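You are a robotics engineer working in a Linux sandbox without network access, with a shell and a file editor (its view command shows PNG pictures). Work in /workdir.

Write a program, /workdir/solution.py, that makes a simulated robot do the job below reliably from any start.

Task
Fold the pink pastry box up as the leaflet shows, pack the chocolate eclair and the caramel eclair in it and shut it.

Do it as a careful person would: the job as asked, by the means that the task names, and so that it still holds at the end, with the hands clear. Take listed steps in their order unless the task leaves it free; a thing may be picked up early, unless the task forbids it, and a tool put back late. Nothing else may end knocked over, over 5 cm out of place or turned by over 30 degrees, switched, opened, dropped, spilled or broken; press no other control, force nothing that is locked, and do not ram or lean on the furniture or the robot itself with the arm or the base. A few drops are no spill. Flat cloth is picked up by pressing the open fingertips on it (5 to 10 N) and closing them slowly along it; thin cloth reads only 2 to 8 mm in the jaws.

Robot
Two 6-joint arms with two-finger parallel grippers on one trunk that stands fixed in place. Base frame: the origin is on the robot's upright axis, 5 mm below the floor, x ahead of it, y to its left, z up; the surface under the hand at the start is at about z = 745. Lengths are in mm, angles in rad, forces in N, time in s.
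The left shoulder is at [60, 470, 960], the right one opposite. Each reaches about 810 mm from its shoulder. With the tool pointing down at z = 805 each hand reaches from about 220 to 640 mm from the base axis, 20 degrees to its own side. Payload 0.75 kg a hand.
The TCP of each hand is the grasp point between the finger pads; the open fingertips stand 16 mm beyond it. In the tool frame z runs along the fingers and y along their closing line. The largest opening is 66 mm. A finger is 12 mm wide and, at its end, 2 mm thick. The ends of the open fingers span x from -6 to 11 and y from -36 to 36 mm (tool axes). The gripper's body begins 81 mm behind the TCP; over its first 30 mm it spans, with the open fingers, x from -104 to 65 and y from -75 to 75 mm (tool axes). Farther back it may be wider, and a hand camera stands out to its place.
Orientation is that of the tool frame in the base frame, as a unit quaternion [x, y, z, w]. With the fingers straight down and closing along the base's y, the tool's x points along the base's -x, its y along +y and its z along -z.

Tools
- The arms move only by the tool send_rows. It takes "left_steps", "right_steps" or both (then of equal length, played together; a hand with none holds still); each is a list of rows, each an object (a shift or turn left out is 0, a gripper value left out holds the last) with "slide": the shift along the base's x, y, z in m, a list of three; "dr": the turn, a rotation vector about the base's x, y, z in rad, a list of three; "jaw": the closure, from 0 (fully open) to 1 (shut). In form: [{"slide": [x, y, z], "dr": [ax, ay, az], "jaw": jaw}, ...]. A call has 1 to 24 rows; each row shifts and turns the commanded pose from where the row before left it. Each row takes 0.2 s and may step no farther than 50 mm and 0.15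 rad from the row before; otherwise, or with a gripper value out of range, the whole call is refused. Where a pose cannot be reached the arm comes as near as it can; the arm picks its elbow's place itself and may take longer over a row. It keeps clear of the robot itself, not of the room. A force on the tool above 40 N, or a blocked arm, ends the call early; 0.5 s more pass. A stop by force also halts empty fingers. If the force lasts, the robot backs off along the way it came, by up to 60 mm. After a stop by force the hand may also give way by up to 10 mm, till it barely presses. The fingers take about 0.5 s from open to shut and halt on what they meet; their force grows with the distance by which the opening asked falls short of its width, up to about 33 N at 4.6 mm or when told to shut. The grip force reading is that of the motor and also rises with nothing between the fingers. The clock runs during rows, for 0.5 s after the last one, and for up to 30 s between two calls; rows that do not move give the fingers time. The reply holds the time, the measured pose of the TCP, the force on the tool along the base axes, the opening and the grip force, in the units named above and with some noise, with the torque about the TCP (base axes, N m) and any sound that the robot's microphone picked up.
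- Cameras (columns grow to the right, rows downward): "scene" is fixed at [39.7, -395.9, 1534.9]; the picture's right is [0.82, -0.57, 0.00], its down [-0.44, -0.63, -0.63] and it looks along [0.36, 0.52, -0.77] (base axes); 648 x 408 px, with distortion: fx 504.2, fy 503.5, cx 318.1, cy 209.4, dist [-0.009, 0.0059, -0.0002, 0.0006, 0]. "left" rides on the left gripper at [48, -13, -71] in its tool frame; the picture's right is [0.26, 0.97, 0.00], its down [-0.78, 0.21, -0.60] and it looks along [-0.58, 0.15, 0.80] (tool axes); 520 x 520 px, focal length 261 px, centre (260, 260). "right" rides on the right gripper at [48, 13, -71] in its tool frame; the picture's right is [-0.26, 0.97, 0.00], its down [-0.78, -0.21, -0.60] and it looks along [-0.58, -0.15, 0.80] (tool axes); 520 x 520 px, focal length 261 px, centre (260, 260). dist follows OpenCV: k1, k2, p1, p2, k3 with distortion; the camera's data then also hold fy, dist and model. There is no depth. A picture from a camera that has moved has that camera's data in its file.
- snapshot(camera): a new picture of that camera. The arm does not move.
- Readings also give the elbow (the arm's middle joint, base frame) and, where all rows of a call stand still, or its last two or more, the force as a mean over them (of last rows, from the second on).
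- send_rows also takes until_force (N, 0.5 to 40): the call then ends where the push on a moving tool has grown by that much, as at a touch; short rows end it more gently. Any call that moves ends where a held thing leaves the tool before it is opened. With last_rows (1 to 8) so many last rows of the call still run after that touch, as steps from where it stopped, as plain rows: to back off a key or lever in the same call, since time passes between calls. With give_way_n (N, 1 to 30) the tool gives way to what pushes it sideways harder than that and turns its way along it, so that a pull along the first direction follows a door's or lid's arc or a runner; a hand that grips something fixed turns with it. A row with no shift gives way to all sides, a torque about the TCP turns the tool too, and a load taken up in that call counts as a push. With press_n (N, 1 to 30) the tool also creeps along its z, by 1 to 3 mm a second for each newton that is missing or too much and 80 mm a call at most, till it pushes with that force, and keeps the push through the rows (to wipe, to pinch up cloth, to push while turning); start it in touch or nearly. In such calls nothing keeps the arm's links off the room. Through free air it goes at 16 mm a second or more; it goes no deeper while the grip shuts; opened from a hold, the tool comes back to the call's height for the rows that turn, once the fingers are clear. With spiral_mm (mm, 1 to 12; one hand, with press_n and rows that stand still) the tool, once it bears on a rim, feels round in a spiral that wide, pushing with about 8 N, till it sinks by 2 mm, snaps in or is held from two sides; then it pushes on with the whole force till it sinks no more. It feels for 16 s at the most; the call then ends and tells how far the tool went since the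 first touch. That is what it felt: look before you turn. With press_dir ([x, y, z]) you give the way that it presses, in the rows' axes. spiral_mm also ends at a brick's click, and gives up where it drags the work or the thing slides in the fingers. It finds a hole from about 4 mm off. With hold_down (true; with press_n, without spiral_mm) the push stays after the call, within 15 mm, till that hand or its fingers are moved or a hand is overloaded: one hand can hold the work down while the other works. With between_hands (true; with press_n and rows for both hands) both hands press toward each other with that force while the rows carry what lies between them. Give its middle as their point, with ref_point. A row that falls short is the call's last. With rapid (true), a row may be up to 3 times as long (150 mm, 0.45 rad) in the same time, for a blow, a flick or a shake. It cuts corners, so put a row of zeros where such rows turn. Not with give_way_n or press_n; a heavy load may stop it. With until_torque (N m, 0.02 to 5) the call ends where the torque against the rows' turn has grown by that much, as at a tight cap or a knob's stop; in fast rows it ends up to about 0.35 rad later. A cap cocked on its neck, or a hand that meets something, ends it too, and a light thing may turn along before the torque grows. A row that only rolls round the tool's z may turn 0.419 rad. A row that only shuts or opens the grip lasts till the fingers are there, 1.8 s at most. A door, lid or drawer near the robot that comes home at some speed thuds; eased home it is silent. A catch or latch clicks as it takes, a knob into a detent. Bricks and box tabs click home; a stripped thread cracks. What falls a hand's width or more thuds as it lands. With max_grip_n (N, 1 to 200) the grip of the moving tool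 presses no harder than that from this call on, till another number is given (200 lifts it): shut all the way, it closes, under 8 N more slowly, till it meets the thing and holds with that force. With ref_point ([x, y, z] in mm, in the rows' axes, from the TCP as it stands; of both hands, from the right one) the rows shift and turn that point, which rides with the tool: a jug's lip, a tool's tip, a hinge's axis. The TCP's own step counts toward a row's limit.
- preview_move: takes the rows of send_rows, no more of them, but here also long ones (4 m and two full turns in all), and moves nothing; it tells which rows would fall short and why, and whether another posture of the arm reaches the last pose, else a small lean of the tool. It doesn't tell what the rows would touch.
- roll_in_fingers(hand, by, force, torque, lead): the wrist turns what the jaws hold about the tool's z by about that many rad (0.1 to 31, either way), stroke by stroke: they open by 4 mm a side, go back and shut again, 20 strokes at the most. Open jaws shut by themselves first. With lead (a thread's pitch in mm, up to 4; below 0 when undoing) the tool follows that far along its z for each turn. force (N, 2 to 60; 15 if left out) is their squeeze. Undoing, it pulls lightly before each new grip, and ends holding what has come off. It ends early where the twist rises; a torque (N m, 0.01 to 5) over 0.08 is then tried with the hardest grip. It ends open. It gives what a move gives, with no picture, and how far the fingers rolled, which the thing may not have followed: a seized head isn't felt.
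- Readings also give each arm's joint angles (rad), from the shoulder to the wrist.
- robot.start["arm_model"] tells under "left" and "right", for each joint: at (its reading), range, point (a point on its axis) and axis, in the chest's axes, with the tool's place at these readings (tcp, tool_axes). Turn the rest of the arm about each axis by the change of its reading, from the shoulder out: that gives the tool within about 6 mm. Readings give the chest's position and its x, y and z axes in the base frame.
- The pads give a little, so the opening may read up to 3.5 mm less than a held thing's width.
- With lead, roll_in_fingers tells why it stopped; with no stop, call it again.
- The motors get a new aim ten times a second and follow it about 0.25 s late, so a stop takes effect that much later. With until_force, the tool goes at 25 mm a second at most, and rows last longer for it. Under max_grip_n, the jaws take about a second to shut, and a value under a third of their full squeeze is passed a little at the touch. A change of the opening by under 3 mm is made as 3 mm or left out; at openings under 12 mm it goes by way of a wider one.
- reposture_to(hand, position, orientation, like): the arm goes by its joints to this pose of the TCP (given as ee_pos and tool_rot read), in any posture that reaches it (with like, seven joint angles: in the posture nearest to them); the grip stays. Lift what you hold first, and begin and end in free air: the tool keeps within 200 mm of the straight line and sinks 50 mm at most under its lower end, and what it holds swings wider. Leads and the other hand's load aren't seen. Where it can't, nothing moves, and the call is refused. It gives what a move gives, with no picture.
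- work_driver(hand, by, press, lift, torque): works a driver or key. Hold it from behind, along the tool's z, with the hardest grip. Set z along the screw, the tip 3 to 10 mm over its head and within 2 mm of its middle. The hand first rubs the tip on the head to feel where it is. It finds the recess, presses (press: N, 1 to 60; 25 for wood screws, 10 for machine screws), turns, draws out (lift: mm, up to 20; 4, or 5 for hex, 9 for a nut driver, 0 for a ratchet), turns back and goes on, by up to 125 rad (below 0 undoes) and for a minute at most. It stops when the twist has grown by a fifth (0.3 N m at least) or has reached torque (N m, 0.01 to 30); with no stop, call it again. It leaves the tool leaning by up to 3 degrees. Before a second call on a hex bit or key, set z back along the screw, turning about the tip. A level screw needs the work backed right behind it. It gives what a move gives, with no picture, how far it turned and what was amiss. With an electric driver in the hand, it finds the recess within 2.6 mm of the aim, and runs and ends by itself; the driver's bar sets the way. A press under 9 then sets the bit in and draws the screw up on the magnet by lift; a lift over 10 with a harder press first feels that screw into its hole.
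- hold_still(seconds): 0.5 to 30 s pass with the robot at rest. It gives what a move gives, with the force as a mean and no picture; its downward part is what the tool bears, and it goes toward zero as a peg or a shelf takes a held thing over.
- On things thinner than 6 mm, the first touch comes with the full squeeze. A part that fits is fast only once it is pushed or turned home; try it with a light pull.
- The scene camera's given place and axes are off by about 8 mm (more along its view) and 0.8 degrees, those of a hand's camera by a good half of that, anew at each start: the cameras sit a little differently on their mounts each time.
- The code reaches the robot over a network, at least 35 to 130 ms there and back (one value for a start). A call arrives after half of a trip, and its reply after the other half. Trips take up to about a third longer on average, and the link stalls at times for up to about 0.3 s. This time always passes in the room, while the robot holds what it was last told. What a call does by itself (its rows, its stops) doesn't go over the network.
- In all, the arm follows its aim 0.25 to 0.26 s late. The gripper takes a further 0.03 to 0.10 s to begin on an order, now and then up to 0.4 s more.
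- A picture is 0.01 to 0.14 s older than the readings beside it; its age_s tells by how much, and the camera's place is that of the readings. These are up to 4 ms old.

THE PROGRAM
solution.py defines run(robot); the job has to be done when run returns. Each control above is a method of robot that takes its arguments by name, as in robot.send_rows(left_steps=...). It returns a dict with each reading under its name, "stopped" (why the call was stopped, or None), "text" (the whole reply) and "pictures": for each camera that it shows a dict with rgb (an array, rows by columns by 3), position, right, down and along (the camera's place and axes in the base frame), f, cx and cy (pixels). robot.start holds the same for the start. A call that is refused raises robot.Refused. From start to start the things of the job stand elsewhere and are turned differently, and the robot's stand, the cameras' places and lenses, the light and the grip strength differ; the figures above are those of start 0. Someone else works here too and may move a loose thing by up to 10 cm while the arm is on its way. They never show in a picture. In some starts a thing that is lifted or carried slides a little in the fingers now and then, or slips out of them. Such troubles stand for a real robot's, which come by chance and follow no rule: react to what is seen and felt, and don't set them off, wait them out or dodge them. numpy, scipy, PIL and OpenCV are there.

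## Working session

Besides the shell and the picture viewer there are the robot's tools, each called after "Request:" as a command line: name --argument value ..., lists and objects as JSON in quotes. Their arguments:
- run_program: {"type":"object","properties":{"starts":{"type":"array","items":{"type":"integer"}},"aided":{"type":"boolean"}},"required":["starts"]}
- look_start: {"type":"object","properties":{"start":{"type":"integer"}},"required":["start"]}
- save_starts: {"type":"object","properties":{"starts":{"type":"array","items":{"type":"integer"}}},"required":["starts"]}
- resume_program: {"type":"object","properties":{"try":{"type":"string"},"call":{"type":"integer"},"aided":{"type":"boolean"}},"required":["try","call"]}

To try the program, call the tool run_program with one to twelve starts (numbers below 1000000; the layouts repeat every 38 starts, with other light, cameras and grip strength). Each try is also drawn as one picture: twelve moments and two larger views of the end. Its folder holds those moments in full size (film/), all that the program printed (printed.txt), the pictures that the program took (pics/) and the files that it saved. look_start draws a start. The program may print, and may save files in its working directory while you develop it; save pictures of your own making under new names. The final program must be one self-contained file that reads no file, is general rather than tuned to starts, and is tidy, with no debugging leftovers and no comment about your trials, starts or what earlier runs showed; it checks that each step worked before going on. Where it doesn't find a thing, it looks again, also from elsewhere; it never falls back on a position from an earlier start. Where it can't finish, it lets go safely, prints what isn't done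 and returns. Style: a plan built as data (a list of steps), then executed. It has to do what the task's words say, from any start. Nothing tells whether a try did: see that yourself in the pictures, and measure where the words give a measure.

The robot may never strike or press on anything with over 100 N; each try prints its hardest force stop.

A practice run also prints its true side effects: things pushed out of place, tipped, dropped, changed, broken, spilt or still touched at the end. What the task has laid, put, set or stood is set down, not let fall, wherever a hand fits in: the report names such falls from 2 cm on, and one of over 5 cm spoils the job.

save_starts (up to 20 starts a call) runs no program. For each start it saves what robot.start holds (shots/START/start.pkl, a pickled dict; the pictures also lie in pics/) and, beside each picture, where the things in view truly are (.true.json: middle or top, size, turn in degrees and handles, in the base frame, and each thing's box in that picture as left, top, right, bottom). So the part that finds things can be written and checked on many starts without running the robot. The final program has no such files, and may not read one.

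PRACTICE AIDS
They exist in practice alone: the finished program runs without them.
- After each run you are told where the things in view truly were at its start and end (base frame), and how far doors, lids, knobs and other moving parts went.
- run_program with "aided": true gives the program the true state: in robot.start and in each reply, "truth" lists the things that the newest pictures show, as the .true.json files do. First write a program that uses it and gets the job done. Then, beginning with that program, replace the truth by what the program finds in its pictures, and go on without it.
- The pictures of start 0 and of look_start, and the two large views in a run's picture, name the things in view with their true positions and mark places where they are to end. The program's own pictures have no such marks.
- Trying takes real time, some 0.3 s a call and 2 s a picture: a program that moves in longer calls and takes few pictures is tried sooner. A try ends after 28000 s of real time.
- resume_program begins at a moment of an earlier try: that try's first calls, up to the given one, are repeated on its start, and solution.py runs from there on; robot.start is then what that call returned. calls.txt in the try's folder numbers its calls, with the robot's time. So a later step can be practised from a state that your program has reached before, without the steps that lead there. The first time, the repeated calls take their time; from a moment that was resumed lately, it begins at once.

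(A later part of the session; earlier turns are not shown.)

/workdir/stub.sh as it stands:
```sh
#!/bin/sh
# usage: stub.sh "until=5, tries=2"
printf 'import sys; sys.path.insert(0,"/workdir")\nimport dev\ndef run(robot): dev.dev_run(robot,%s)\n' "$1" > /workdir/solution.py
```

View /workdir/runs/070_start231/film.png

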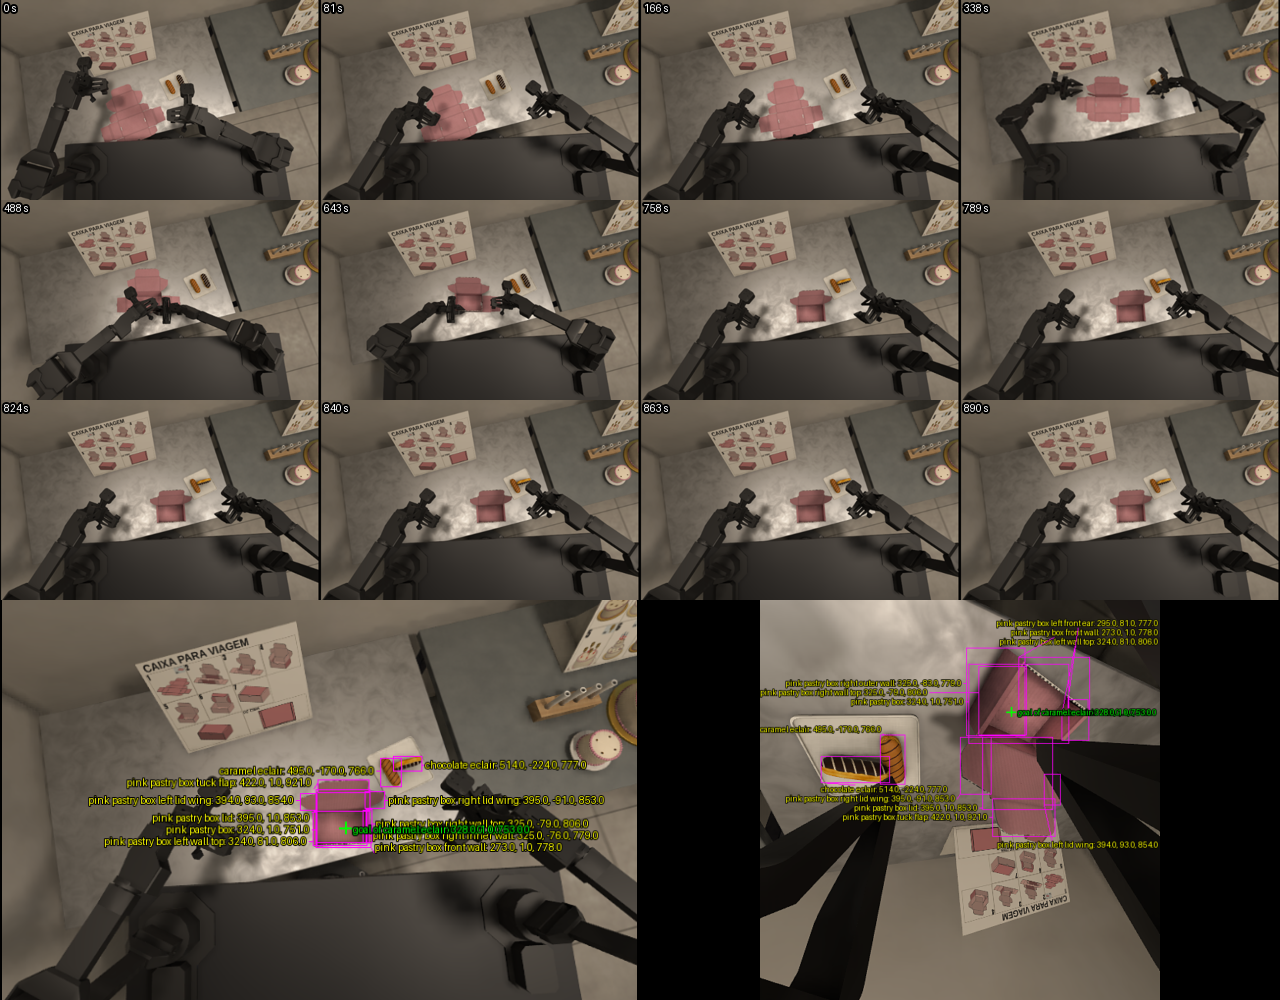

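```bash
cd /workdir && sed -n 355,436p runs/070_start231/calls.txt | paste - - - ; cat mont.py; cat runs/070_start231/pics/398_right.json; cat src/e_things.py
```

```text
355 708.8 s send_rows	356 710.2 s send_rows	357 715.4 s send_rows
358 718.0 s send_rows	359 718.1 s snapshot	360 718.2 s snapshot
361 718.4 s snapshot	362 722.6 s send_rows	363 722.7 s snapshot
364 724.9 s send_rows	365 727.4 s send_rows	366 728.6 s send_rows
367 730.0 s send_rows	368 736.6 s send_rows	369 740.5 s send_rows
370 740.6 s snapshot	371 740.8 s snapshot	372 740.9 s snapshot
373 742.3 s send_rows	374 744.3 s send_rows	375 745.2 s send_rows
376 746.0 s send_rows	377 748.0 s send_rows	378 748.9 s send_rows
379 749.0 s snapshot	380 749.1 s snapshot	381 749.3 s snapshot
382 751.6 s reposture_to	383 753.1 s send_rows	384 754.0 s reposture_to
385 757.4 s send_rows	386 757.5 s snapshot	387 757.7 s snapshot
388 757.8 s snapshot	389 758.3 s snapshot	390 758.4 s snapshot
391 758.6 s snapshot	392 759.0 s snapshot	393 761.8 s send_rows
394 761.9 s snapshot	395 762.0 s snapshot	396 762.1 s snapshot
397 762.6 s snapshot	398 765.3 s send_rows	399 765.4 s snapshot
400 765.5 s snapshot	401 769.8 s send_rows	402 769.9 s snapshot
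403 773.0 s send_rows	404 773.2 s snapshot	405 773.3 s snapshot
406 777.6 s send_rows	407 777.7 s snapshot	408 780.9 s send_rows
409 781.0 s snapshot	410 781.1 s snapshot	411 785.5 s send_rows
412 785.6 s snapshot	413 788.7 s send_rows	414 788.9 s snapshot
415 789.0 s snapshot	416 793.3 s send_rows	417 793.4 s snapshot
418 796.7 s send_rows	419 796.8 s snapshot	420 796.9 s snapshot
421 801.3 s send_rows	422 801.4 s snapshot	423 804.5 s send_rows
424 804.6 s snapshot	425 804.8 s snapshot	426 809.1 s send_rows
427 809.2 s snapshot	428 810.2 s send_rows	429 812.3 s send_rows
430 813.1 s send_rows	431 813.9 s send_rows	432 816.0 s send_rows
433 816.8 s send_rows	434 816.9 s snapshot	435 817.1 s snapshot
436 817.2 s snapshot		
import sys,cv2,numpy as np
def mont(files,cols,out,scale=1.0,labels=None):
    ims=[cv2.imread(f) if isinstance(f,str) else f for f in files]
    ims=[cv2.resize(i,None,fx=scale,fy=scale,interpolation=cv2.INTER_AREA if scale<1 else cv2.INTER_CUBIC) for i in ims]
    h=max(i.shape[0] for i in ims);w=max(i.shape[1] for i in ims)
    rows=(len(ims)+cols-1)//cols
    M=np.zeros((rows*h,cols*w,3),np.uint8)
    for k,i in enumerate(ims):
        i=i.copy()
        if labels: cv2.putText(i,str(labels[k]),(5,20),0,0.6,(0,255,255),2)
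        M[(k//cols)*h:(k//cols)*h+i.shape[0],(k%cols)*w:(k%cols)*w+i.shape[1]]=i
    cv2.imwrite(out,M)
if __name__=='__main__':
    import os
    mont(sys.argv[4:],int(sys.argv[2]),sys.argv[1],float(sys.argv[3]),[os.path.basename(f) for f in sys.argv[4:]])
{"position": [459.6, -251.0, 901.8], "right": [-0.0387, 0.9945, 0.0974], "down": [0.6973, -0.0429, 0.7155], "along": [0.7158, 0.0958, -0.6917], "f": 261.0, "cx": 260.0, "cy": 260.0, "age_s": 0.029}

# ---------------------------------------------------------------- seeing the eclairs, the tray and the table

KINDS = ("chocolate", "caramel")
ECLAIR = vec(101, 35, 25)
TRAY = vec(170, 160, 8)
ON_TRAY = (4 + ECLAIR[2] / 2) * UP
CELL = 4.0


def sheet(size, step):
    """A grid of points over a rectangle."""
    return block(*(np.linspace(-s / 2, s / 2, 1 + int(np.ceil(s / step))) for s in size[:2]), (0,))


def closed(mask, width):
    """A mask with its gaps up to a width filled in."""
    return cv2.morphologyEx(mask.astype(np.float32), cv2.MORPH_CLOSE, np.ones((int(width) | 1,) * 2))


def find_eclair(view, kind, place, reach):
    """The pose of an eclair's middle, with x along it, within reach of a place at that height; or None."""
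    points = sheet(ECLAIR + 20, 4)
    depth = ECLAIR[1] / 2 - np.hypot(np.maximum(np.abs(points[:, 0]) - (ECLAIR[0] - ECLAIR[1]) / 2, 0), points[:, 1])
    body, icing = np.clip((depth + 2) / 4, -1, 1), depth > 8
    red, green, blue = cv2.split(view.rgb)
    golden = green + 15 > 1.6 * (blue + 15)
    brown = (green < 60) & (red > 1.1 * green + 3) & (view.magenta < 32) & ~golden
    brown = closed(brown, 7) * closed(view.pinkness < PINK, 16 * view.focal[0] / apart(view.T, place))
    shape = (2 * np.maximum(golden, brown) - 1) * (1 - view.hidden)
    colour = (golden - brown) * (1 if kind == "caramel" else -1) * (1 - view.hidden)

    def score(points):
        pixels = view.pixels(points)
        return sample(shape, pixels) @ body / np.abs(body).sum() + 0.5 * sample(colour, pixels[:, icing]).mean(1)

    best, found = search(score, points, place, reach, np.pi / 2, 12, 5)
    return found if best > 0.9 else None


def find_tray(view, place, reach):
    """The tray's pose within reach of a place, from its rim, a band of lines between plain faces; or None."""
    along = np.linspace(-0.42, 0.42, 10)
    rim = np.vstack([block((-0.5, 0.5), along, (0.6,)), block(along, (-0.5, 0.5), (0.6,))])
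    points = np.vstack([rim * TRAY + (np.abs(rim) == 0.5) * np.sign(rim) * offset
                        for offset in np.arange(-11.5, 9, 2.5)])
    shade = np.where(view.hidden > 0, np.nan, np.log(view.light + 20))

    def score(points):
        profiles = sample(shade, view.pixels(points), np.nan).reshape(len(points), -1, len(rim))
        band = vec(-0.4, 0, 0.2, 0.25, 0.25, 0.2, 0, -0.4) @ np.tanh(np.abs(np.diff(profiles, axis=1)) / 0.06)
        return np.nansum(band, 1) / np.maximum(np.isfinite(band).sum(1), 0.7 * len(rim))

    best, found = search(score, points, place, reach, 0.1 + reach / 300, 5)
    return found if best > np.interp(apart(found, place), (4, 12), (0.28, 0.38)) else None


class Table:
    """A map of the table top. Only edges in its plane fall on the same cells in all views; they bound the free part."""

    CORNER, SHAPE = vec(120, -700), (180, 350)

    def __init__(self, views, height, covered):
        ground = block(*map(range, self.SHAPE), (0,)).reshape(*self.SHAPE, 3) * CELL + (*self.CORNER, height)
        slopes, pink = [], 0
        for view in views:
            pixels, ray = view.pixels(ground), ground - view.T[:3, 3]
            sharp = (sample(view.hidden, pixels, 1, 0) == 0) & ((ray**2).sum(2) < -6 * ray[..., 2] * view.focal[0])
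            shade = np.where(sharp, np.log(sample(view.light, pixels) + 20), np.nan)
            slopes.append(np.dstack(np.gradient(shade)))
            pink = pink + (sample(view.magenta, pixels) > 35)
        slope = np.ma.median(np.ma.masked_invalid(slopes), 0)
        crisp = np.linalg.norm(slope.filled(0) - cv2.GaussianBlur(slope.filled(0), (0, 0), 2), axis=2)
        away = self.distances(np.vstack(covered))
        own = away < 20
        edges = cv2.dilate((((crisp > 0.028) | slope.mask[..., 0]) & ~own).astype(np.uint8), np.ones((3, 3)))
        _, labels, sizes, _ = cv2.connectedComponentsWithStats(edges)
        edges *= (sizes[:, 2:4].max(1) * CELL > 60)[labels]
        free = away < 8
        for points in covered:
            sight_lines = np.linspace(self.cells(points.mean(0)), self.cells(ground), 80, dtype=np.float32)
            free |= sample(edges, sight_lines, 0, 0).max(0) == 0
        free = distance_transform_edt(distance_transform_edt(free) < 10) <= 10
        leaflet = ~free & (distance_transform_edt((pink < 2) | (away < 40)) * CELL < 90) & (ground[..., 0] > 380)
        self.inland = (distance_transform_edt(free) - distance_transform_edt(~free)) * CELL
        self.room = (distance_transform_edt(~leaflet) - distance_transform_edt(leaflet)) * CELL

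    def cells(self, points):
        return (points[..., :2] - self.CORNER)[..., ::-1] / CELL

    def distances(self, points):
        """Each cell's distance from the nearest of the points."""
        empty = np.ones(self.SHAPE, bool)
        columns, rows = np.clip(self.cells(points).round().astype(int), 0, np.flip(self.SHAPE) - 1).T
        empty[rows, columns] = False
        return distance_transform_edt(empty) * CELL

    def inside(self, points):
        """How far points lie inside the free part of the table."""
        return sample(self.inland, self.cells(points), -99)

    def clear(self, points):
        """How far points stay from the leaflet's foot."""
        return sample(self.room, self.cells(points), 99)

    def fence(self, height):
        """Points that stand in for the leaflet, which leans away from the robot."""
        foot = np.argwhere((self.room < 0) & (self.room > -1.5 * CELL))[::5] * CELL + self.CORNER
        return np.vstack([np.c_[foot + (0.4 * up, 0), np.full(len(foot), height + up)] for up in range(0, 280, 30)])
```

```bash
cd /workdir && P=runs/070_start231/pics && python mont.py v/m.png 3 0.8 $P/395_right.png $P/398_right.png $P/396_scene.png $P/406_right.png $P/407_scene.png $P/425_right.png $P/427_right.png $P/432_right.png $P/434_right.png && grep -n "def locate_eclair" -B2 -A32 src/f_bench.py && cat dev.py
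```

```text
227-        raise Failure("the tray is not to be seen")
228-
229:    def locate_eclair(self, kind):
230-        """Looks for an eclair all over the table."""
231-        middle = pose(ON_TRAY + (430, -150, self.height))
232-        for aside in ((0, 0, 0), (-60, -180, 0), (60, 150, 0), (-120, 0, 0), (120, -100, 0)):
233-            self.peer(RIGHT, middle[:3, 3] + aside, 0, 8, 0, 240)
234-            self.shots += [self.shoot(RIGHT), self.shoot("scene")]
235-            for shot in self.shots[-2:]:
236-                found = find_eclair(self.develop(shot, hide_box=True), kind, middle, 300)
237-                if found is not None:
238-                    return found
239-        raise Failure(f"the {kind} eclair is not to be seen")
240-
241-    def map_table(self):
242-        """Finds the tray under the eclairs, the table's edges and the leaflet."""
243-        self.tray = self.locate_eclair("caramel") @ pose(-ON_TRAY, rot_z(np.pi / 2))
244-        self.look_at_tray()
245-        for target, roll in (((420, -250), -90), ((330, -380), 0), ((480, -380), -90)):
246-            if self.peer(RIGHT, vec(*target, self.height), 0, 10, roll, 230):
247-                self.shots.append(self.shoot(RIGHT))
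248-        self.table = Table((self.develop(shot) for shot in self.shots), self.height,
249-                           [box_points(self.place, {}), apply(self.tray, sheet(TRAY, 8))])
# dev helpers: loads the source parts, adds logging and truth
import glob,pickle,sys,os,time,json
for _f in sorted(glob.glob('/workdir/src/*.py')): exec(compile(open(_f).read(),_f,'exec'))
np.set_printoptions(suppress=True,linewidth=200,precision=2)
deg=np.radians
exec(open('/workdir/hook.py').read())
```

View /workdir/v/m.png

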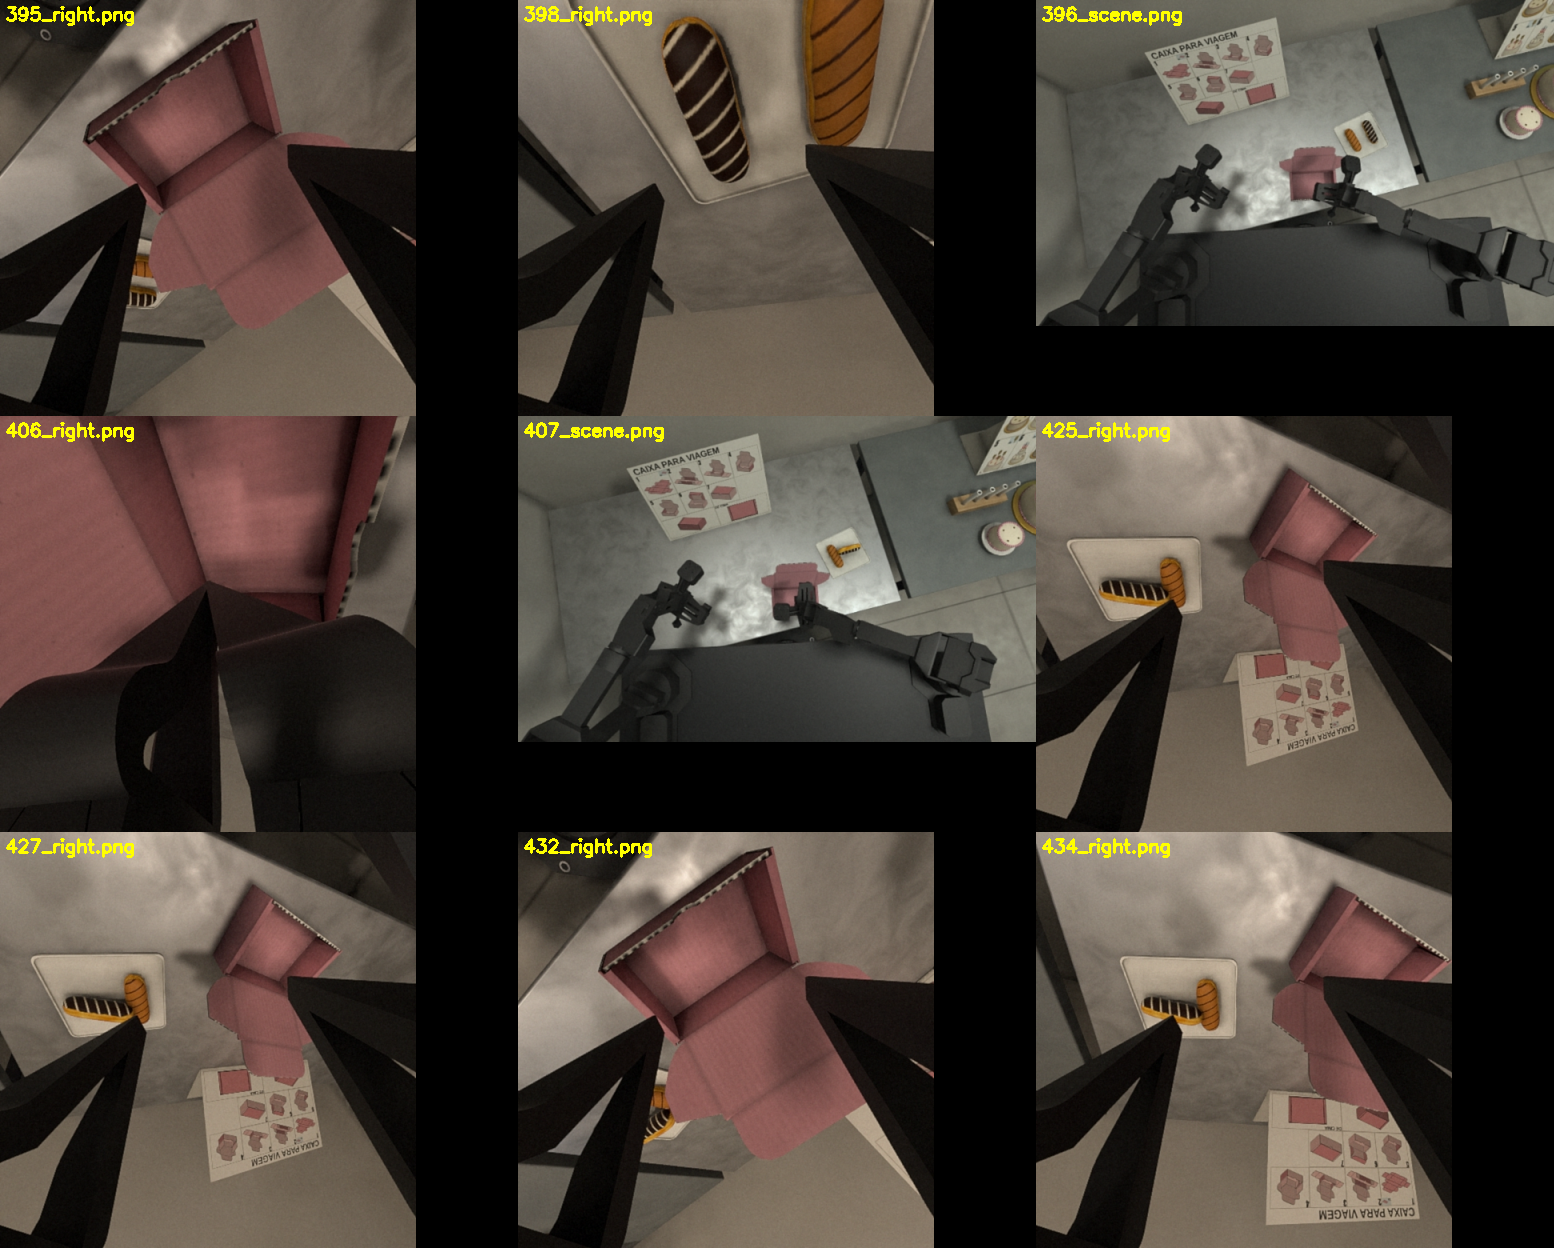

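```bash
cd /workdir && cat hook.py && ./stub.sh "until=17,tries=2"
```

```text
import traceback
def fmt(*a): return ' '.join(' '.join(map(str,a)).split()).replace('. ',' ').replace('.]',']').replace('[ ','[').replace(' ]',']')
def pr(*a): print(fmt(*a))
SH={n:{'front':'F','back':'B','lid':'lid','flap':'flap'}.get(n) or ''.join(w[0] for w in n.split()) for n in NAMES}
ANG={}; THINGS={}; SEEN={}; D=type('D',(),dict(log=None,b=None,calls=0,n=0,shots=[]))
def absorb(r):
    for t in r.get('truth') or []:
        THINGS[t['name']]=t
        if 'now' in t: ANG[t['name'][16:].replace(' wall top',' top').replace(' wall','').replace('lid wing','wing').replace('tuck ','')]=t['now']
def true_place(z):
    t=THINGS.get('pink pastry box'); return t and (pose([*t['centre'][:2],z],rot_z(deg(t['yaw']))),t['tilt'])
def log(*a):
    if D.log: print(fmt(*a),file=D.log)
def both(*a): pr(*a); log(*a)
def where(skip=('go','together','trace','swing','play','note','shift','run','attempt','dev_run','call','<lambda>','where','grip','wait','glance','wrapped')):
    return ' '.join(f'{f.name}:{f.lineno}' for f in traceback.extract_stack() if '/src/' in f.filename and f.name not in skip)
def pack_shot(s): return s[0],{**s[1],'rgb':cv2.imencode('.png',np.ascontiguousarray(s[1]['rgb']),[cv2.IMWRITE_PNG_COMPRESSION,1])[1]},s[2]
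def unpack_shot(s): return s[0],{**s[1],'rgb':cv2.imdecode(s[1]['rgb'],1)},s[2]
def state(b,light=False):
    v={k:x for k,x in vars(b).items() if k not in('robot','rig','sighting')+(('shots','table','surveys') if light else ())}
    if 'shots' in v: v['shots']=[pack_shot(s) for s in v['shots']] if not b.table else []
    g={k:x for k,x in vars(b.rig).items() if k not in('robot','arms','loads')}; g['reply']={k:x for k,x in g['reply'].items() if k!='pictures'}
    return v,{h:dict(vars(a)) for h,a in b.rig.arms.items()},g,dict(ANG),dict(THINGS)
def restore(st,robot=None):
    b=Packer(type('R',(),{'start':pickle.load(open('/workdir/shots/0/start.pkl','rb'))})); b.cameras=CAMERAS; vars(b).update(st[0]); b.robot=b.rig.robot=robot
    b.shots=[unpack_shot(s) if s[1]['rgb'].ndim<3 else s for s in b.shots]
    for h in HANDS: vars(b.rig.arms[h]).update(st[1][h])
    if isinstance(b.packed,set): b.packed=dict.fromkeys(b.packed,25)
    if len(st)>2: vars(b.rig).update(st[2]); ANG.update(st[3]); THINGS.update(st[4])
    return b
class Proxy:
    def __init__(s,r): s.r=r; s.start=r.start; s.Refused=r.Refused; absorb(r.start)
    def __getattr__(s,n):
        def call(**k):
            r=getattr(s.r,n)(**k); D.calls+=1; absorb(r); return r
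        return call
_note=Rig.note
def note(g,r):
    _note(g,r)
    if not D.log: return
    B=D.b.place; o=f"#{D.calls} t{r['time_s']:.0f} {where()} |"
    for h in HANDS:
        p=(inv(B)@g.tip(h))[:3,3]; e=p-(inv(B)@g.goal(h))[:3,3]; v=np.r_[g.tip(h)[:3,3],g.gap(h),g.force[h]]
        if np.abs(v-SEEN.get(h,0)).max()>1: SEEN[h]=v; o+=f" {h[0]}{p.round()} e{e.round(1)} F{(B[:3,:3].T@r[h+'_ft_force']).round(0)} g{g.gap(h):.1f}"
    t=true_place(B[2,3])
    if t:
        v=np.r_[t[0][:2,3],np.degrees(yaw_of(t[0])),t[1]]
        if np.abs(v-SEEN.get('box',0)).max()>1.5: SEEN['box']=v; o+=f" box{v.round()} d{(inv(B)@t[0])[:2,3].round()}"
    for k,v in ANG.items():
        if abs(v-SEEN.get(k,0))>2: SEEN[k]=v; o+=f' {SH[k]}={v:.0f}'
    log(o)
    for k,v in r.items():
        if v and not k.startswith(('left_','right_','chest','stopped in')) and 'allow a turn' not in k and k not in('stops so far','text','time_s','truth','pictures','arm_model'): both(f'  #{D.calls}',where(),k,':',v)
Rig.note=note
_shoot=Bench.shoot
def shoot(b,c):
    s=_shoot(b,c)
    if D.log: pickle.dump((pack_shot(s),state(b,True),where()),open(f'shot_{D.calls:04d}.pkl','wb')); D.shots.append(D.calls)
    return s
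Bench.shoot=shoot
_glance=Bench.glance
_tr=Sighting.trusted
def _trusted(s): D.seen=s; return _tr(s)
Sighting.trusted=_trusted
def glance(b,*a,**k):
    if not D.log: return _glance(b,*a,**k)
    D.shots=[]; before=b.place; t0=time.process_time(); ok=_glance(b,*a,**k); s=D.seen; t=true_place(b.height)
    pickle.dump((D.shots,a,k),open(f'glance_{D.calls:04d}.pkl','wb'))
    o=f'  look#{D.calls} {where()} {time.process_time()-t0:.0f}s '
    pl=lambda T:f'{T[:2,3].round()}{np.degrees(yaw_of(T)):.0f}'
    if ok: o+=f"sh{s.share():.2f} n{s.matched.sum()} moved{pl(inv(before)@b.place)}"
    else: o+='BAD'
    if t: o+=' err'+pl(inv(t[0])@b.place)
    o+=''.join(f" {SH[n]}={v:.0f}/{ANG.get(n,np.nan):.0f}" for n,v in b.angles.items() if abs(v-ANG.get(n,v))>4)
    both(o); return ok
Bench.glance=glance
_play=Rig.play
def play(g,paths):
    if not any(s in where() for s in getattr(D,'slow',())): return _play(g,paths)
    n=max(map(len,paths.values()))
    for i in range(0,n,D.chunk):
        _play(g,{h:p[i:i+D.chunk] for h,p in paths.items()})
        for c in D.cams: D.b.shoot(c)
Rig.play=play
def dev_run(robot,until=99,skip=(),tries=1,slow=(),chunk=2,cams=(),pre=''):
    D.slow,D.chunk,D.cams=slow,chunk,cams
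    sys.stdout=open('out.txt','w',buffering=1); D.log=open('log.txt','w',buffering=1); robot=Proxy(robot); first=0
    mark=lambda r:[r['time_s'],*r['left_ee_pos'],*r['right_ee_pos']]
    if robot.start['time_s']>0:
        c=[(np.abs(vec(*json.load(open(f))[1:])-mark(robot.start)).sum(),f) for f in sorted(glob.glob('/workdir/runs/*/step_*.json'))]; f=min(c)[1]
        first=int(f[-7:-5]); D.calls=json.load(open(f))[0]; b=restore(pickle.load(open(f[:-4]+'pkl','rb')),robot); pr('resumed',min(c))
    else: b=Packer(robot)
    D.b=b; exec(pre)
    for i,step in enumerate(PLAN):
        if i<first or i in skip: continue
        if i>first:
            r=robot.hold_still(seconds=.5); json.dump([D.calls,*mark(r)],open(f'step_{i:02d}.json','w')); pickle.dump(state(b),open(f'step_{i:02d}.pkl','wb'))
        both(f"== {i} {step.name} call {D.calls} t{b.rig.reply['time_s']:.0f} at {b.place[:2,3].round()}{np.degrees(yaw_of(b.place)):.0f}")
        if i>until: return b
        for k in range(tries):
            try: step.action(b,*step.arguments); break
            except Exception as e:
                both('FAIL',repr(e),[f'{f.name}:{f.lineno}' for f in traceback.extract_tb(e.__traceback__)][1:])
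                if k==tries-1 or not isinstance(e,(Failure,robot.Refused)):
                    for c in('scene',*HANDS): b.shoot(c)
                    return
                both('  recovery',recover(b))
    both('DONE',f"t{b.rig.reply['time_s']:.0f}",*(f'{SH[k]}={v:.0f}' for k,v in ANG.items())); return b
```

Request:
run_program --starts '[231,208,132,139]' --aided true

```text
start 231: the program ran to its end; ended at 862 s after 450 calls; force stops 0; side effects: eclair tray was pushed out of place; pastry box lid is still touched; pastry box left dust is still touched; picture: runs/071_start231/film.png
truly, at the start (base frame, mm): pink pastry box middle [273.0, 233.0, 751.0], turned -72.0 degrees; chocolate eclair middle [525.0, -82.0, 766.0], turned -160.0 degrees; pink pastry box inside top [277.0, 234.0, 753.0], turned -72.0 degrees; caramel eclair middle [496.0, -12.0, 766.0], turned -156.0 degrees; pink pastry box left lid wing middle [395.0, 368.0, 751.0], turned to 0.0 degrees (shut 90.0, open 0.0); pink pastry box lid middle [422.0, 281.0, 751.0], turned to -0.0 degrees (shut 90.0, open 0.0); pink pastry box tuck flap middle [492.0, 303.0, 751.0], turned to -0.0 degrees (shut 90.0, open 0.0); pink pastry box left back ear middle [316.0, 354.0, 751.0], turned to 0.0 degrees (shut 90.0, open 0.0); pink pastry box back wall middle [349.0, 257.0, 751.0], turned to -0.0 degrees (shut 90.0, open 0.0); pink pastry box right inner wall middle [326.0, 69.0, 751.0], turned to -0.0 degrees (shut 90.0, open 0.0); pink pastry box right lid wing middle [451.0, 193.0, 751.0], turned to 0.0 degrees (shut 90.0, open 0.0); pink pastry box right wall top middle [317.0, 98.0, 751.0], turned to -0.0 degrees (shut 90.0, open 0.0); pink pastry box left outer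 wall middle [239.0, 338.0, 751.0], turned to -0.0 degrees (shut 90.0, open 0.0); pink pastry box left wall top middle [230.0, 368.0, 751.0], turned to -0.0 degrees (shut 90.0, open 0.0); pink pastry box right front ear middle [231.0, 112.0, 751.0], turned to -0.0 degrees (shut 90.0, open 0.0); pink pastry box right back ear middle [379.0, 159.0, 751.0], turned to 0.0 degrees (shut 90.0, open 0.0)
truly, at the end (base frame, mm): pink pastry box middle [348.0, -3.0, 751.0], turned -90.0 degrees; chocolate eclair middle [377.0, -4.0, 765.0], turned -89.0 degrees; pink pastry box inside top [352.0, -3.0, 753.0], turned -90.0 degrees; caramel eclair middle [334.0, -5.0, 765.0], turned -91.0 degrees; pink pastry box left lid wing middle [406.0, 49.0, 856.0], turned to 172.0 degrees (shut 90.0, open 0.0); pink pastry box right lid wing middle [409.0, -95.0, 856.0], turned to 1.3 degrees (shut 90.0, open 0.0); pink pastry box lid middle [409.0, -3.0, 855.0], turned to -12.2 degrees (shut 90.0, open 0.0); pink pastry box left wall top middle [348.0, 77.0, 806.0], turned to 89.8 degrees (shut 90.0, open 0.0); pink pastry box right wall top middle [348.0, -83.0, 806.0], turned to 91.5 degrees (shut 90.0, open 0.0); pink pastry box tuck flap middle [424.0, -3.0, 927.0], turned to 0.0 degrees (shut 90.0, open 0.0); pink pastry box left inner wall middle [348.0, 73.0, 780.0], turned to 89.4 degrees (shut 90.0, open 0.0); pink pastry box back wall middle [399.0, -3.0, 779.0], turned to 90.6 degrees (shut 90.0, open 0.0); pink pastry box left outer wall middle [348.0, 80.0, 779.0], turned to 89.5 degrees (shut 90.0, open 0.0); pink pastry box right inner wall middle [348.0, -79.0, 779.0], turned to 87.8 degrees (shut 90.0, open 0.0); pink pastry box right outer wall middle [348.0,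 -87.0, 779.0], turned to 89.5 degrees (shut 90.0, open 0.0); pink pastry box front wall middle [296.0, -3.0, 778.0], turned to 89.7 degrees (shut 90.0, open 0.0)
truly, parts that move: pink pastry box left lid wing turns from 90 (shut) to 0 (open) degrees: 0 at the start, -12.1 to 172 on the way, 172 at the end; pink pastry box lid turns from 90 (shut) to 0 (open) degrees: -0 at the start, -49.1 to 5.8 on the way, -12.2 at the end; pink pastry box tuck flap turns from 90 (shut) to 0 (open) degrees: -0 at the start, -0 to -0 on the way, 0 at the end; pink pastry box left back ear turns from 90 (shut) to 0 (open) degrees: 0 at the start, -34.2 to 148.6 on the way, 89.4 at the end; pink pastry box back wall turns from 90 (shut) to 0 (open) degrees: -0 at the start, -0 to 150 on the way, 90.6 at the end; pink pastry box right inner wall turns from 90 (shut) to 0 (open) degrees: -0 at the start, -0 to 108.4 on the way, 87.8 at the end; pink pastry box right lid wing turns from 90 (shut) to 0 (open) degrees: 0 at the start, 0 to 1.4 on the way, 1.3 at the end; pink pastry box right wall top turns from 90 (shut) to 0 (open) degrees: -0 at the start, -0 to 98.1 on the way, 91.5 at the end

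start 208: the program ran to its end; ended at 881 s after 448 calls; force stops 0; side effects: pastry box lid is still touched; pastry box left dust is still touched; picture: runs/071_start208/film.png
truly, at the start (base frame, mm): pink pastry box middle [311.0, 150.0, 741.0], turned -66.0 degrees; chocolate eclair middle [435.0, -331.0, 756.0], turned -90.0 degrees; pink pastry box inside top [315.0, 151.0, 743.0], turned -66.0 degrees; caramel eclair middle [359.0, -333.0, 756.0], turned -86.0 degrees; pink pastry box back wall middle [383.0, 183.0, 741.0], turned to -0.0 degrees (shut 90.0, open 0.0); pink pastry box right back ear middle [424.0, 89.0, 741.0], turned to 0.0 degrees (shut 90.0, open 0.0); pink pastry box lid middle [453.0, 215.0, 741.0], turned to -0.0 degrees (shut 90.0, open 0.0); pink pastry box right lid wing middle [492.0, 131.0, 741.0], turned to 0.0 degrees (shut 90.0, open 0.0); pink pastry box right outer wall middle [357.0, 49.0, 741.0], turned to -0.0 degrees (shut 90.0, open 0.0); pink pastry box left back ear middle [339.0, 275.0, 741.0], turned to 0.0 degrees (shut 90.0, open 0.0); pink pastry box right wall top middle [370.0, 21.0, 741.0], turned to -0.0 degrees (shut 90.0, open 0.0); pink pastry box left lid wing middle [416.0, 299.0, 741.0], turned to 0.0 degrees (shut 90.0, open 0.0); pink pastry box front wall middle [239.0, 117.0, 741.0], turned to 0.0 degrees (shut 90.0, open 0.0); pink pastry box left outer wall middle [265.0, 251.0, 741.0], turned to -0.0 degrees (shut 90.0, open 0.0); pink pastry box tuck flap middle [520.0, 245.0, 741.0], turned to -0.0 degrees (shut 90.0, open 0.0); pink pastry box right inner wall middle [382.0, -7.0, 741.0], turned to -0.0 degrees (shut 90.0, open 0.0)
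truly, at the end (base frame, mm): pink pastry box middle [357.0, -4.0, 741.0], turned -89.0 degrees; chocolate eclair middle [389.0, -5.0, 755.0], turned -89.0 degrees; pink pastry box inside top [361.0, -4.0, 743.0], turned -89.0 degrees; caramel eclair middle [345.0, -8.0, 755.0], turned -90.0 degrees; pink pastry box left lid wing middle [413.0, 49.0, 846.0], turned to 172.0 degrees (shut 90.0, open 0.0); pink pastry box right lid wing middle [417.0, -95.0, 846.0], turned to 1.2 degrees (shut 90.0, open 0.0); pink pastry box lid middle [417.0, -3.0, 845.0], turned to -11.4 degrees (shut 90.0, open 0.0); pink pastry box right wall top middle [358.0, -84.0, 796.0], turned to 90.5 degrees (shut 90.0, open 0.0); pink pastry box tuck flap middle [430.0, -3.0, 918.0], turned to -0.0 degrees (shut 90.0, open 0.0); pink pastry box left wall top middle [356.0, 76.0, 796.0], turned to 88.1 degrees (shut 90.0, open 0.0); pink pastry box right inner wall middle [358.0, -80.0, 769.0], turned to 88.7 degrees (shut 90.0, open 0.0); pink pastry box right outer wall middle [358.0, -87.0, 769.0], turned to 89.5 degrees (shut 90.0, open 0.0); pink pastry box left inner wall middle [356.0, 73.0, 770.0], turned to 91.2 degrees (shut 90.0, open 0.0); pink pastry box back wall middle [408.0, -3.0, 769.0], turned to 90.9 degrees (shut 90.0, open 0.0); pink pastry box left outer wall middle [356.0, 80.0, 769.0], turned to 89.5 degrees (shut 90.0, open 0.0); pink pastry box front wall middle [305.0, -4.0, 768.0], turned to 89.9 degrees (shut 90.0, open 0.0)
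truly, parts that move: pink pastry box back wall turns from 90 (shut) to 0 (open) degrees: -0 at the start, -0 to 149.1 on the way, 90.9 at the end; pink pastry box right back ear turns from 90 (shut) to 0 (open) degrees: 0 at the start, -30.8 to 147 on the way, 89.4 at the end; pink pastry box lid turns from 90 (shut) to 0 (open) degrees: -0 at the start, -48.6 to 5.6 on the way, -11.4 at the end; pink pastry box right lid wing turns from 90 (shut) to 0 (open) degrees: 0 at the start, 0 to 1.3 on the way, 1.2 at the end; pink pastry box right outer wall turns from 90 (shut) to 0 (open) degrees: -0 at the start, -0 to 90.5 on the way, 89.5 at the end; pink pastry box left back ear turns from 90 (shut) to 0 (open) degrees: 0 at the start, -30.8 to 148.1 on the way, 89.4 at the end; pink pastry box right wall top turns from 90 (shut) to 0 (open) degrees: -0 at the start, -0 to 98.4 on the way, 90.5 at the end; pink pastry box left lid wing turns from 90 (shut) to 0 (open) degrees: 0 at the start, -11.1 to 172 on the way, 172 at the end

start 132: the program ran to its end; ended at 881 s after 473 calls; force stops 0; side effects: pastry box lid is still touched; pastry box left dust is still touched; picture: runs/071_start132/film.png
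truly, at the start (base frame, mm): pink pastry box middle [311.0, 150.0, 733.0], turned -66.0 degrees; chocolate eclair middle [435.0, -331.0, 749.0], turned -90.0 degrees; pink pastry box inside top [315.0, 151.0, 735.0], turned -66.0 degrees; caramel eclair middle [359.0, -333.0, 748.0], turned -86.0 degrees; pink pastry box right outer wall middle [357.0, 49.0, 733.0], turned to -0.0 degrees (shut 90.0, open 0.0); pink pastry box right wall top middle [370.0, 21.0, 733.0], turned to -0.0 degrees (shut 90.0, open 0.0); pink pastry box right back ear middle [424.0, 89.0, 733.0], turned to 0.0 degrees (shut 90.0, open 0.0); pink pastry box right front ear middle [283.0, 25.0, 733.0], turned to -0.0 degrees (shut 90.0, open 0.0); pink pastry box right inner wall middle [382.0, -7.0, 733.0], turned to -0.0 degrees (shut 90.0, open 0.0); pink pastry box back wall middle [383.0, 183.0, 733.0], turned to -0.0 degrees (shut 90.0, open 0.0); pink pastry box front wall middle [239.0, 117.0, 733.0], turned to 0.0 degrees (shut 90.0, open 0.0); white eclair tray middle [397.0, -332.0, 736.0], turned -178.0 degrees; pink pastry box right lid wing middle [492.0, 131.0, 733.0], turned to 0.0 degrees (shut 90.0, open 0.0); pink pastry box lid middle [453.0, 215.0, 733.0], turned to -0.0 degrees (shut 90.0, open 0.0); pink pastry box left outer wall middle [265.0, 251.0, 733.0], turned to -0.0 degrees (shut 90.0, open 0.0); pink pastry box left back ear middle [339.0, 275.0, 733.0], turned to 0.0 degrees (shut 90.0, open 0.0)
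truly, at the end (base frame, mm): pink pastry box middle [355.0, -6.0, 733.0], turned -90.0 degrees; chocolate eclair middle [383.0, -10.0, 748.0], turned -84.0 degrees; pink pastry box inside top [359.0, -6.0, 735.0], turned -90.0 degrees; caramel eclair middle [344.0, -10.0, 747.0], turned -89.0 degrees; pink pastry box left lid wing middle [413.0, 47.0, 838.0], turned to 172.0 degrees (shut 90.0, open 0.0); pink pastry box right lid wing middle [416.0, -98.0, 838.0], turned to 1.3 degrees (shut 90.0, open 0.0); pink pastry box lid middle [416.0, -6.0, 837.0], turned to -12.0 degrees (shut 90.0, open 0.0); pink pastry box left wall top middle [355.0, 74.0, 788.0], turned to 88.1 degrees (shut 90.0, open 0.0); pink pastry box right wall top middle [356.0, -86.0, 788.0], turned to 90.2 degrees (shut 90.0, open 0.0); pink pastry box tuck flap middle [430.0, -6.0, 910.0], turned to 0.0 degrees (shut 90.0, open 0.0); pink pastry box left inner wall middle [355.0, 70.0, 762.0], turned to 91.1 degrees (shut 90.0, open 0.0); pink pastry box right inner wall middle [356.0, -82.0, 762.0], turned to 89.1 degrees (shut 90.0, open 0.0); pink pastry box back wall middle [407.0, -6.0, 761.0], turned to 90.7 degrees (shut 90.0, open 0.0); pink pastry box left outer wall middle [355.0, 78.0, 761.0], turned to 89.5 degrees (shut 90.0, open 0.0); pink pastry box right outer wall middle [356.0, -89.0, 761.0], turned to 89.5 degrees (shut 90.0, open 0.0); pink pastry box front wall middle [304.0, -6.0, 760.0], turned to 89.8 degrees (shut 90.0, open 0.0)
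truly, parts that move: pink pastry box right outer wall turns from 90 (shut) to 0 (open) degrees: -0 at the start, -0 to 90.5 on the way, 89.5 at the end; pink pastry box right wall top turns from 90 (shut) to 0 (open) degrees: -0 at the start, -0.1 to 91.6 on the way, 90.2 at the end; pink pastry box right back ear turns from 90 (shut) to 0 (open) degrees: 0 at the start, -56 to 160 on the way, 89.4 at the end; pink pastry box right front ear turns from 90 (shut) to 0 (open) degrees: -0 at the start, -2.3 to 156.8 on the way, 89.4 at the end; pink pastry box right inner wall turns from 90 (shut) to 0 (open) degrees: -0 at the start, -0 to 109.1 on the way, 89.1 at the end; pink pastry box back wall turns from 90 (shut) to 0 (open) degrees: -0 at the start, -0 to 156 on the way, 90.7 at the end; pink pastry box front wall turns from 90 (shut) to 0 (open) degrees: 0 at the start, 0 to 90.2 on the way, 89.8 at the end; pink pastry box right lid wing turns from 90 (shut) to 0 (open) degrees: 0 at the start, 0 to 1.4 on the way, 1.3 at the end

start 139: the program ran to its end; ended at 809 s after 440 calls; force stops 0; side effects: pastry box lid is still touched; pastry box left dust is still touched; picture: runs/071_start139/film.png
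truly, at the start (base frame, mm): pink pastry box middle [376.0, 84.0, 748.0], turned -96.0 degrees; chocolate eclair middle [536.0, -244.0, 763.0], turned -114.0 degrees; pink pastry box inside top [380.0, 84.0, 750.0], turned -96.0 degrees; caramel eclair middle [465.0, -216.0, 763.0], turned -110.0 degrees; pink pastry box right inner wall middle [357.0, -86.0, 748.0], turned to -0.0 degrees (shut 90.0, open 0.0); pink pastry box right wall top middle [360.0, -57.0, 748.0], turned to -0.0 degrees (shut 90.0, open 0.0); white eclair tray middle [500.0, -230.0, 751.0], turned 158.0 degrees; pink pastry box right outer wall middle [364.0, -26.0, 748.0], turned to -0.0 degrees (shut 90.0, open 0.0); pink pastry box right back ear middle [442.0, -26.0, 748.0], turned to 0.0 degrees (shut 90.0, open 0.0); pink pastry box front wall middle [297.0, 93.0, 748.0], turned to 0.0 degrees (shut 90.0, open 0.0); pink pastry box right front ear middle [288.0, -9.0, 748.0], turned to -0.0 degrees (shut 90.0, open 0.0); pink pastry box right lid wing middle [522.0, -24.0, 748.0], turned to 0.0 degrees (shut 90.0, open 0.0); pink pastry box left front ear middle [309.0, 194.0, 748.0], turned to -0.0 degrees (shut 90.0, open 0.0); pink pastry box left outer wall middle [388.0, 195.0, 748.0], turned to -0.0 degrees (shut 90.0, open 0.0); pink pastry box back wall middle [454.0, 76.0, 748.0], turned to -0.0 degrees (shut 90.0, open 0.0); pink pastry box left wall top middle [391.0, 225.0, 748.0], turned to -0.0 degrees (shut 90.0, open 0.0)
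truly, at the end (base frame, mm): pink pastry box middle [353.0, 2.0, 748.0], turned -87.0 degrees; chocolate eclair middle [385.0, -2.0, 762.0], turned -86.0 degrees; pink pastry box inside top [357.0, 2.0, 750.0], turned -87.0 degrees; caramel eclair middle [344.0, 1.0, 762.0], turned -88.0 degrees; pink pastry box left lid wing middle [408.0, 57.0, 853.0], turned to 172.0 degrees (shut 90.0, open 0.0); pink pastry box right lid wing middle [417.0, -87.0, 853.0], turned to 1.2 degrees (shut 90.0, open 0.0); pink pastry box lid middle [413.0, 5.0, 852.0], turned to -11.6 degrees (shut 90.0, open 0.0); pink pastry box right wall top middle [357.0, -78.0, 803.0], turned to 90.3 degrees (shut 90.0, open 0.0); pink pastry box left wall top middle [350.0, 82.0, 803.0], turned to 89.3 degrees (shut 90.0, open 0.0); pink pastry box tuck flap middle [427.0, 6.0, 924.0], turned to -0.1 degrees (shut 90.0, open 0.0); pink pastry box right inner wall middle [357.0, -74.0, 776.0], turned to 89.0 degrees (shut 90.0, open 0.0); pink pastry box left inner wall middle [350.0, 79.0, 776.0], turned to 89.9 degrees (shut 90.0, open 0.0); pink pastry box right outer wall middle [357.0, -81.0, 776.0], turned to 89.5 degrees (shut 90.0, open 0.0); pink pastry box left outer wall middle [349.0, 86.0, 776.0], turned to 89.5 degrees (shut 90.0, open 0.0); pink pastry box back wall middle [404.0, 5.0, 776.0], turned to 90.7 degrees (shut 90.0, open 0.0); pink pastry box front wall middle [302.0, 0.0, 775.0], turned to 89.8 degrees (shut 90.0, open 0.0)
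truly, parts that move: pink pastry box right inner wall turns from 90 (shut) to 0 (open) degrees: -0 at the start, -0 to 109.6 on the way, 89 at the end; pink pastry box right wall top turns from 90 (shut) to 0 (open) degrees: -0 at the start, -0 to 98.3 on the way, 90.3 at the end; pink pastry box right outer wall turns from 90 (shut) to 0 (open) degrees: -0 at the start, -0 to 90.5 on the way, 89.5 at the end; pink pastry box right back ear turns from 90 (shut) to 0 (open) degrees: 0 at the start, -34.5 to 152.9 on the way, 89.4 at the end; pink pastry box front wall turns from 90 (shut) to 0 (open) degrees: 0 at the start, 0 to 90.4 on the way, 89.8 at the end; pink pastry box right front ear turns from 90 (shut) to 0 (open) degrees: -0 at the start, -10.7 to 157.7 on the way, 89.4 at the end; pink pastry box right lid wing turns from 90 (shut) to 0 (open) degrees: 0 at the start, 0 to 1.5 on the way, 1.2 at the end; pink pastry box left front ear turns from 90 (shut) to 0 (open) degrees: -0 at the start, -0 to 159.1 on the way, 89.4 at the end
```

```bash
cd /workdir && cat src/*.py > solution.py; for s in 231 208 132 139; do echo "--- $s"; sed -n '/== 15/,/== 17/p' runs/071_start$s/out.txt | cut -c1-220; done
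```

```text
--- 231
== 15 pack the chocolate eclair call 367 t710 at [401 93]-90
look#377 pack:132 carry_over:109 pick_up:87 hover:69 place_box_for:51 bring:175 look:204 0s sh0.82 n297 moved[-1 -0]1 err[1 8]1
look#387 pack:132 carry_over:115 0s sh0.65 n132 moved[1 -2]-0 err[2 6]1
look#397 pack:133 lies_in_box:23 look:198 1s sh0.64 n147 moved[0 1]-0 err[3 6]1
== 16 pack the caramel eclair call 399 t766 at [330 -1]-89
look#410 pack:132 carry_over:115 0s BAD err[3 6]1
look#420 pack:133 lies_in_box:23 look:198 1s sh0.64 n147 moved[0 -3]-0 err[3 7]1
== 17 fold the lid's left wing call 422 t802 at [328 -1]-89
--- 208
== 15 pack the chocolate eclair call 357 t710 at [403 43]-88
look#364 pack:132 carry_over:109 pick_up:87 hover:69 place_box_for:51 bring:175 look:204 0s sh0.83 n414 moved[0 -0]0 err[-3 0]1
look#374 pack:132 carry_over:115 1s sh0.66 n215 moved[1 -0]0 err[-2 0]2
look#384 pack:133 lies_in_box:23 look:198 0s sh0.77 n273 moved[-0 0]-0 err[-3 1]1
== 16 pack the caramel eclair call 386 t760 at [403 43]-88
look#396 pack:132 carry_over:115 0s sh0.78 n233 moved[1 0]0 err[-2 1]2
look#406 pack:133 lies_in_box:23 look:198 3s sh0.73 n254 moved[-1 -5]-1 err[-2 1]1
== 17 fold the lid's left wing call 408 t790 at [398 42]-88
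--- 132
== 15 pack the chocolate eclair call 382 t722 at [404 45]-87
look#389 pack:132 carry_over:109 pick_up:87 hover:69 place_box_for:51 bring:175 look:204 0s sh0.86 n367 moved[0 -0]0 err[-2 2]1
look#399 pack:132 carry_over:115 1s sh0.71 n191 moved[0 -0]-0 err[-1 1]1
look#409 pack:133 lies_in_box:23 look:198 0s sh0.81 n252 moved[-1 -0]-0 err[-2 1]1
== 16 pack the caramel eclair call 411 t766 at [403 45]-87
look#421 pack:132 carry_over:115 0s sh0.85 n222 moved[1 0]-0 err[-1 1]1
look#431 pack:133 lies_in_box:23 look:198 1s sh0.80 n248 moved[0 -7]-1 err[-2 1]1
== 17 fold the lid's left wing call 433 t796 at [397 44]-88
--- 139
== 15 pack the chocolate eclair call 349 t651 at [398 90]-90
look#356 pack:132 carry_over:109 pick_up:87 hover:69 place_box_for:51 bring:175 look:204 0s sh0.81 n380 moved[0 -1]0 err[3 3]-1
look#366 pack:132 carry_over:115 1s sh0.72 n210 moved[-0 -0]-0 err[3 3]-1
look#376 pack:133 lies_in_box:23 look:198 0s sh0.79 n252 moved[1 3]1 err[3 3]-0
== 16 pack the caramel eclair call 378 t696 at [400 89]-88
look#388 pack:132 carry_over:115 0s sh0.75 n203 moved[0 0]0 err[4 3]-0
look#398 pack:133 lies_in_box:23 look:198 1s sh0.70 n219 moved[1 -8]-1 err[3 3]-1
== 17 fold the lid's left wing call 400 t725 at [392 87]-90
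```

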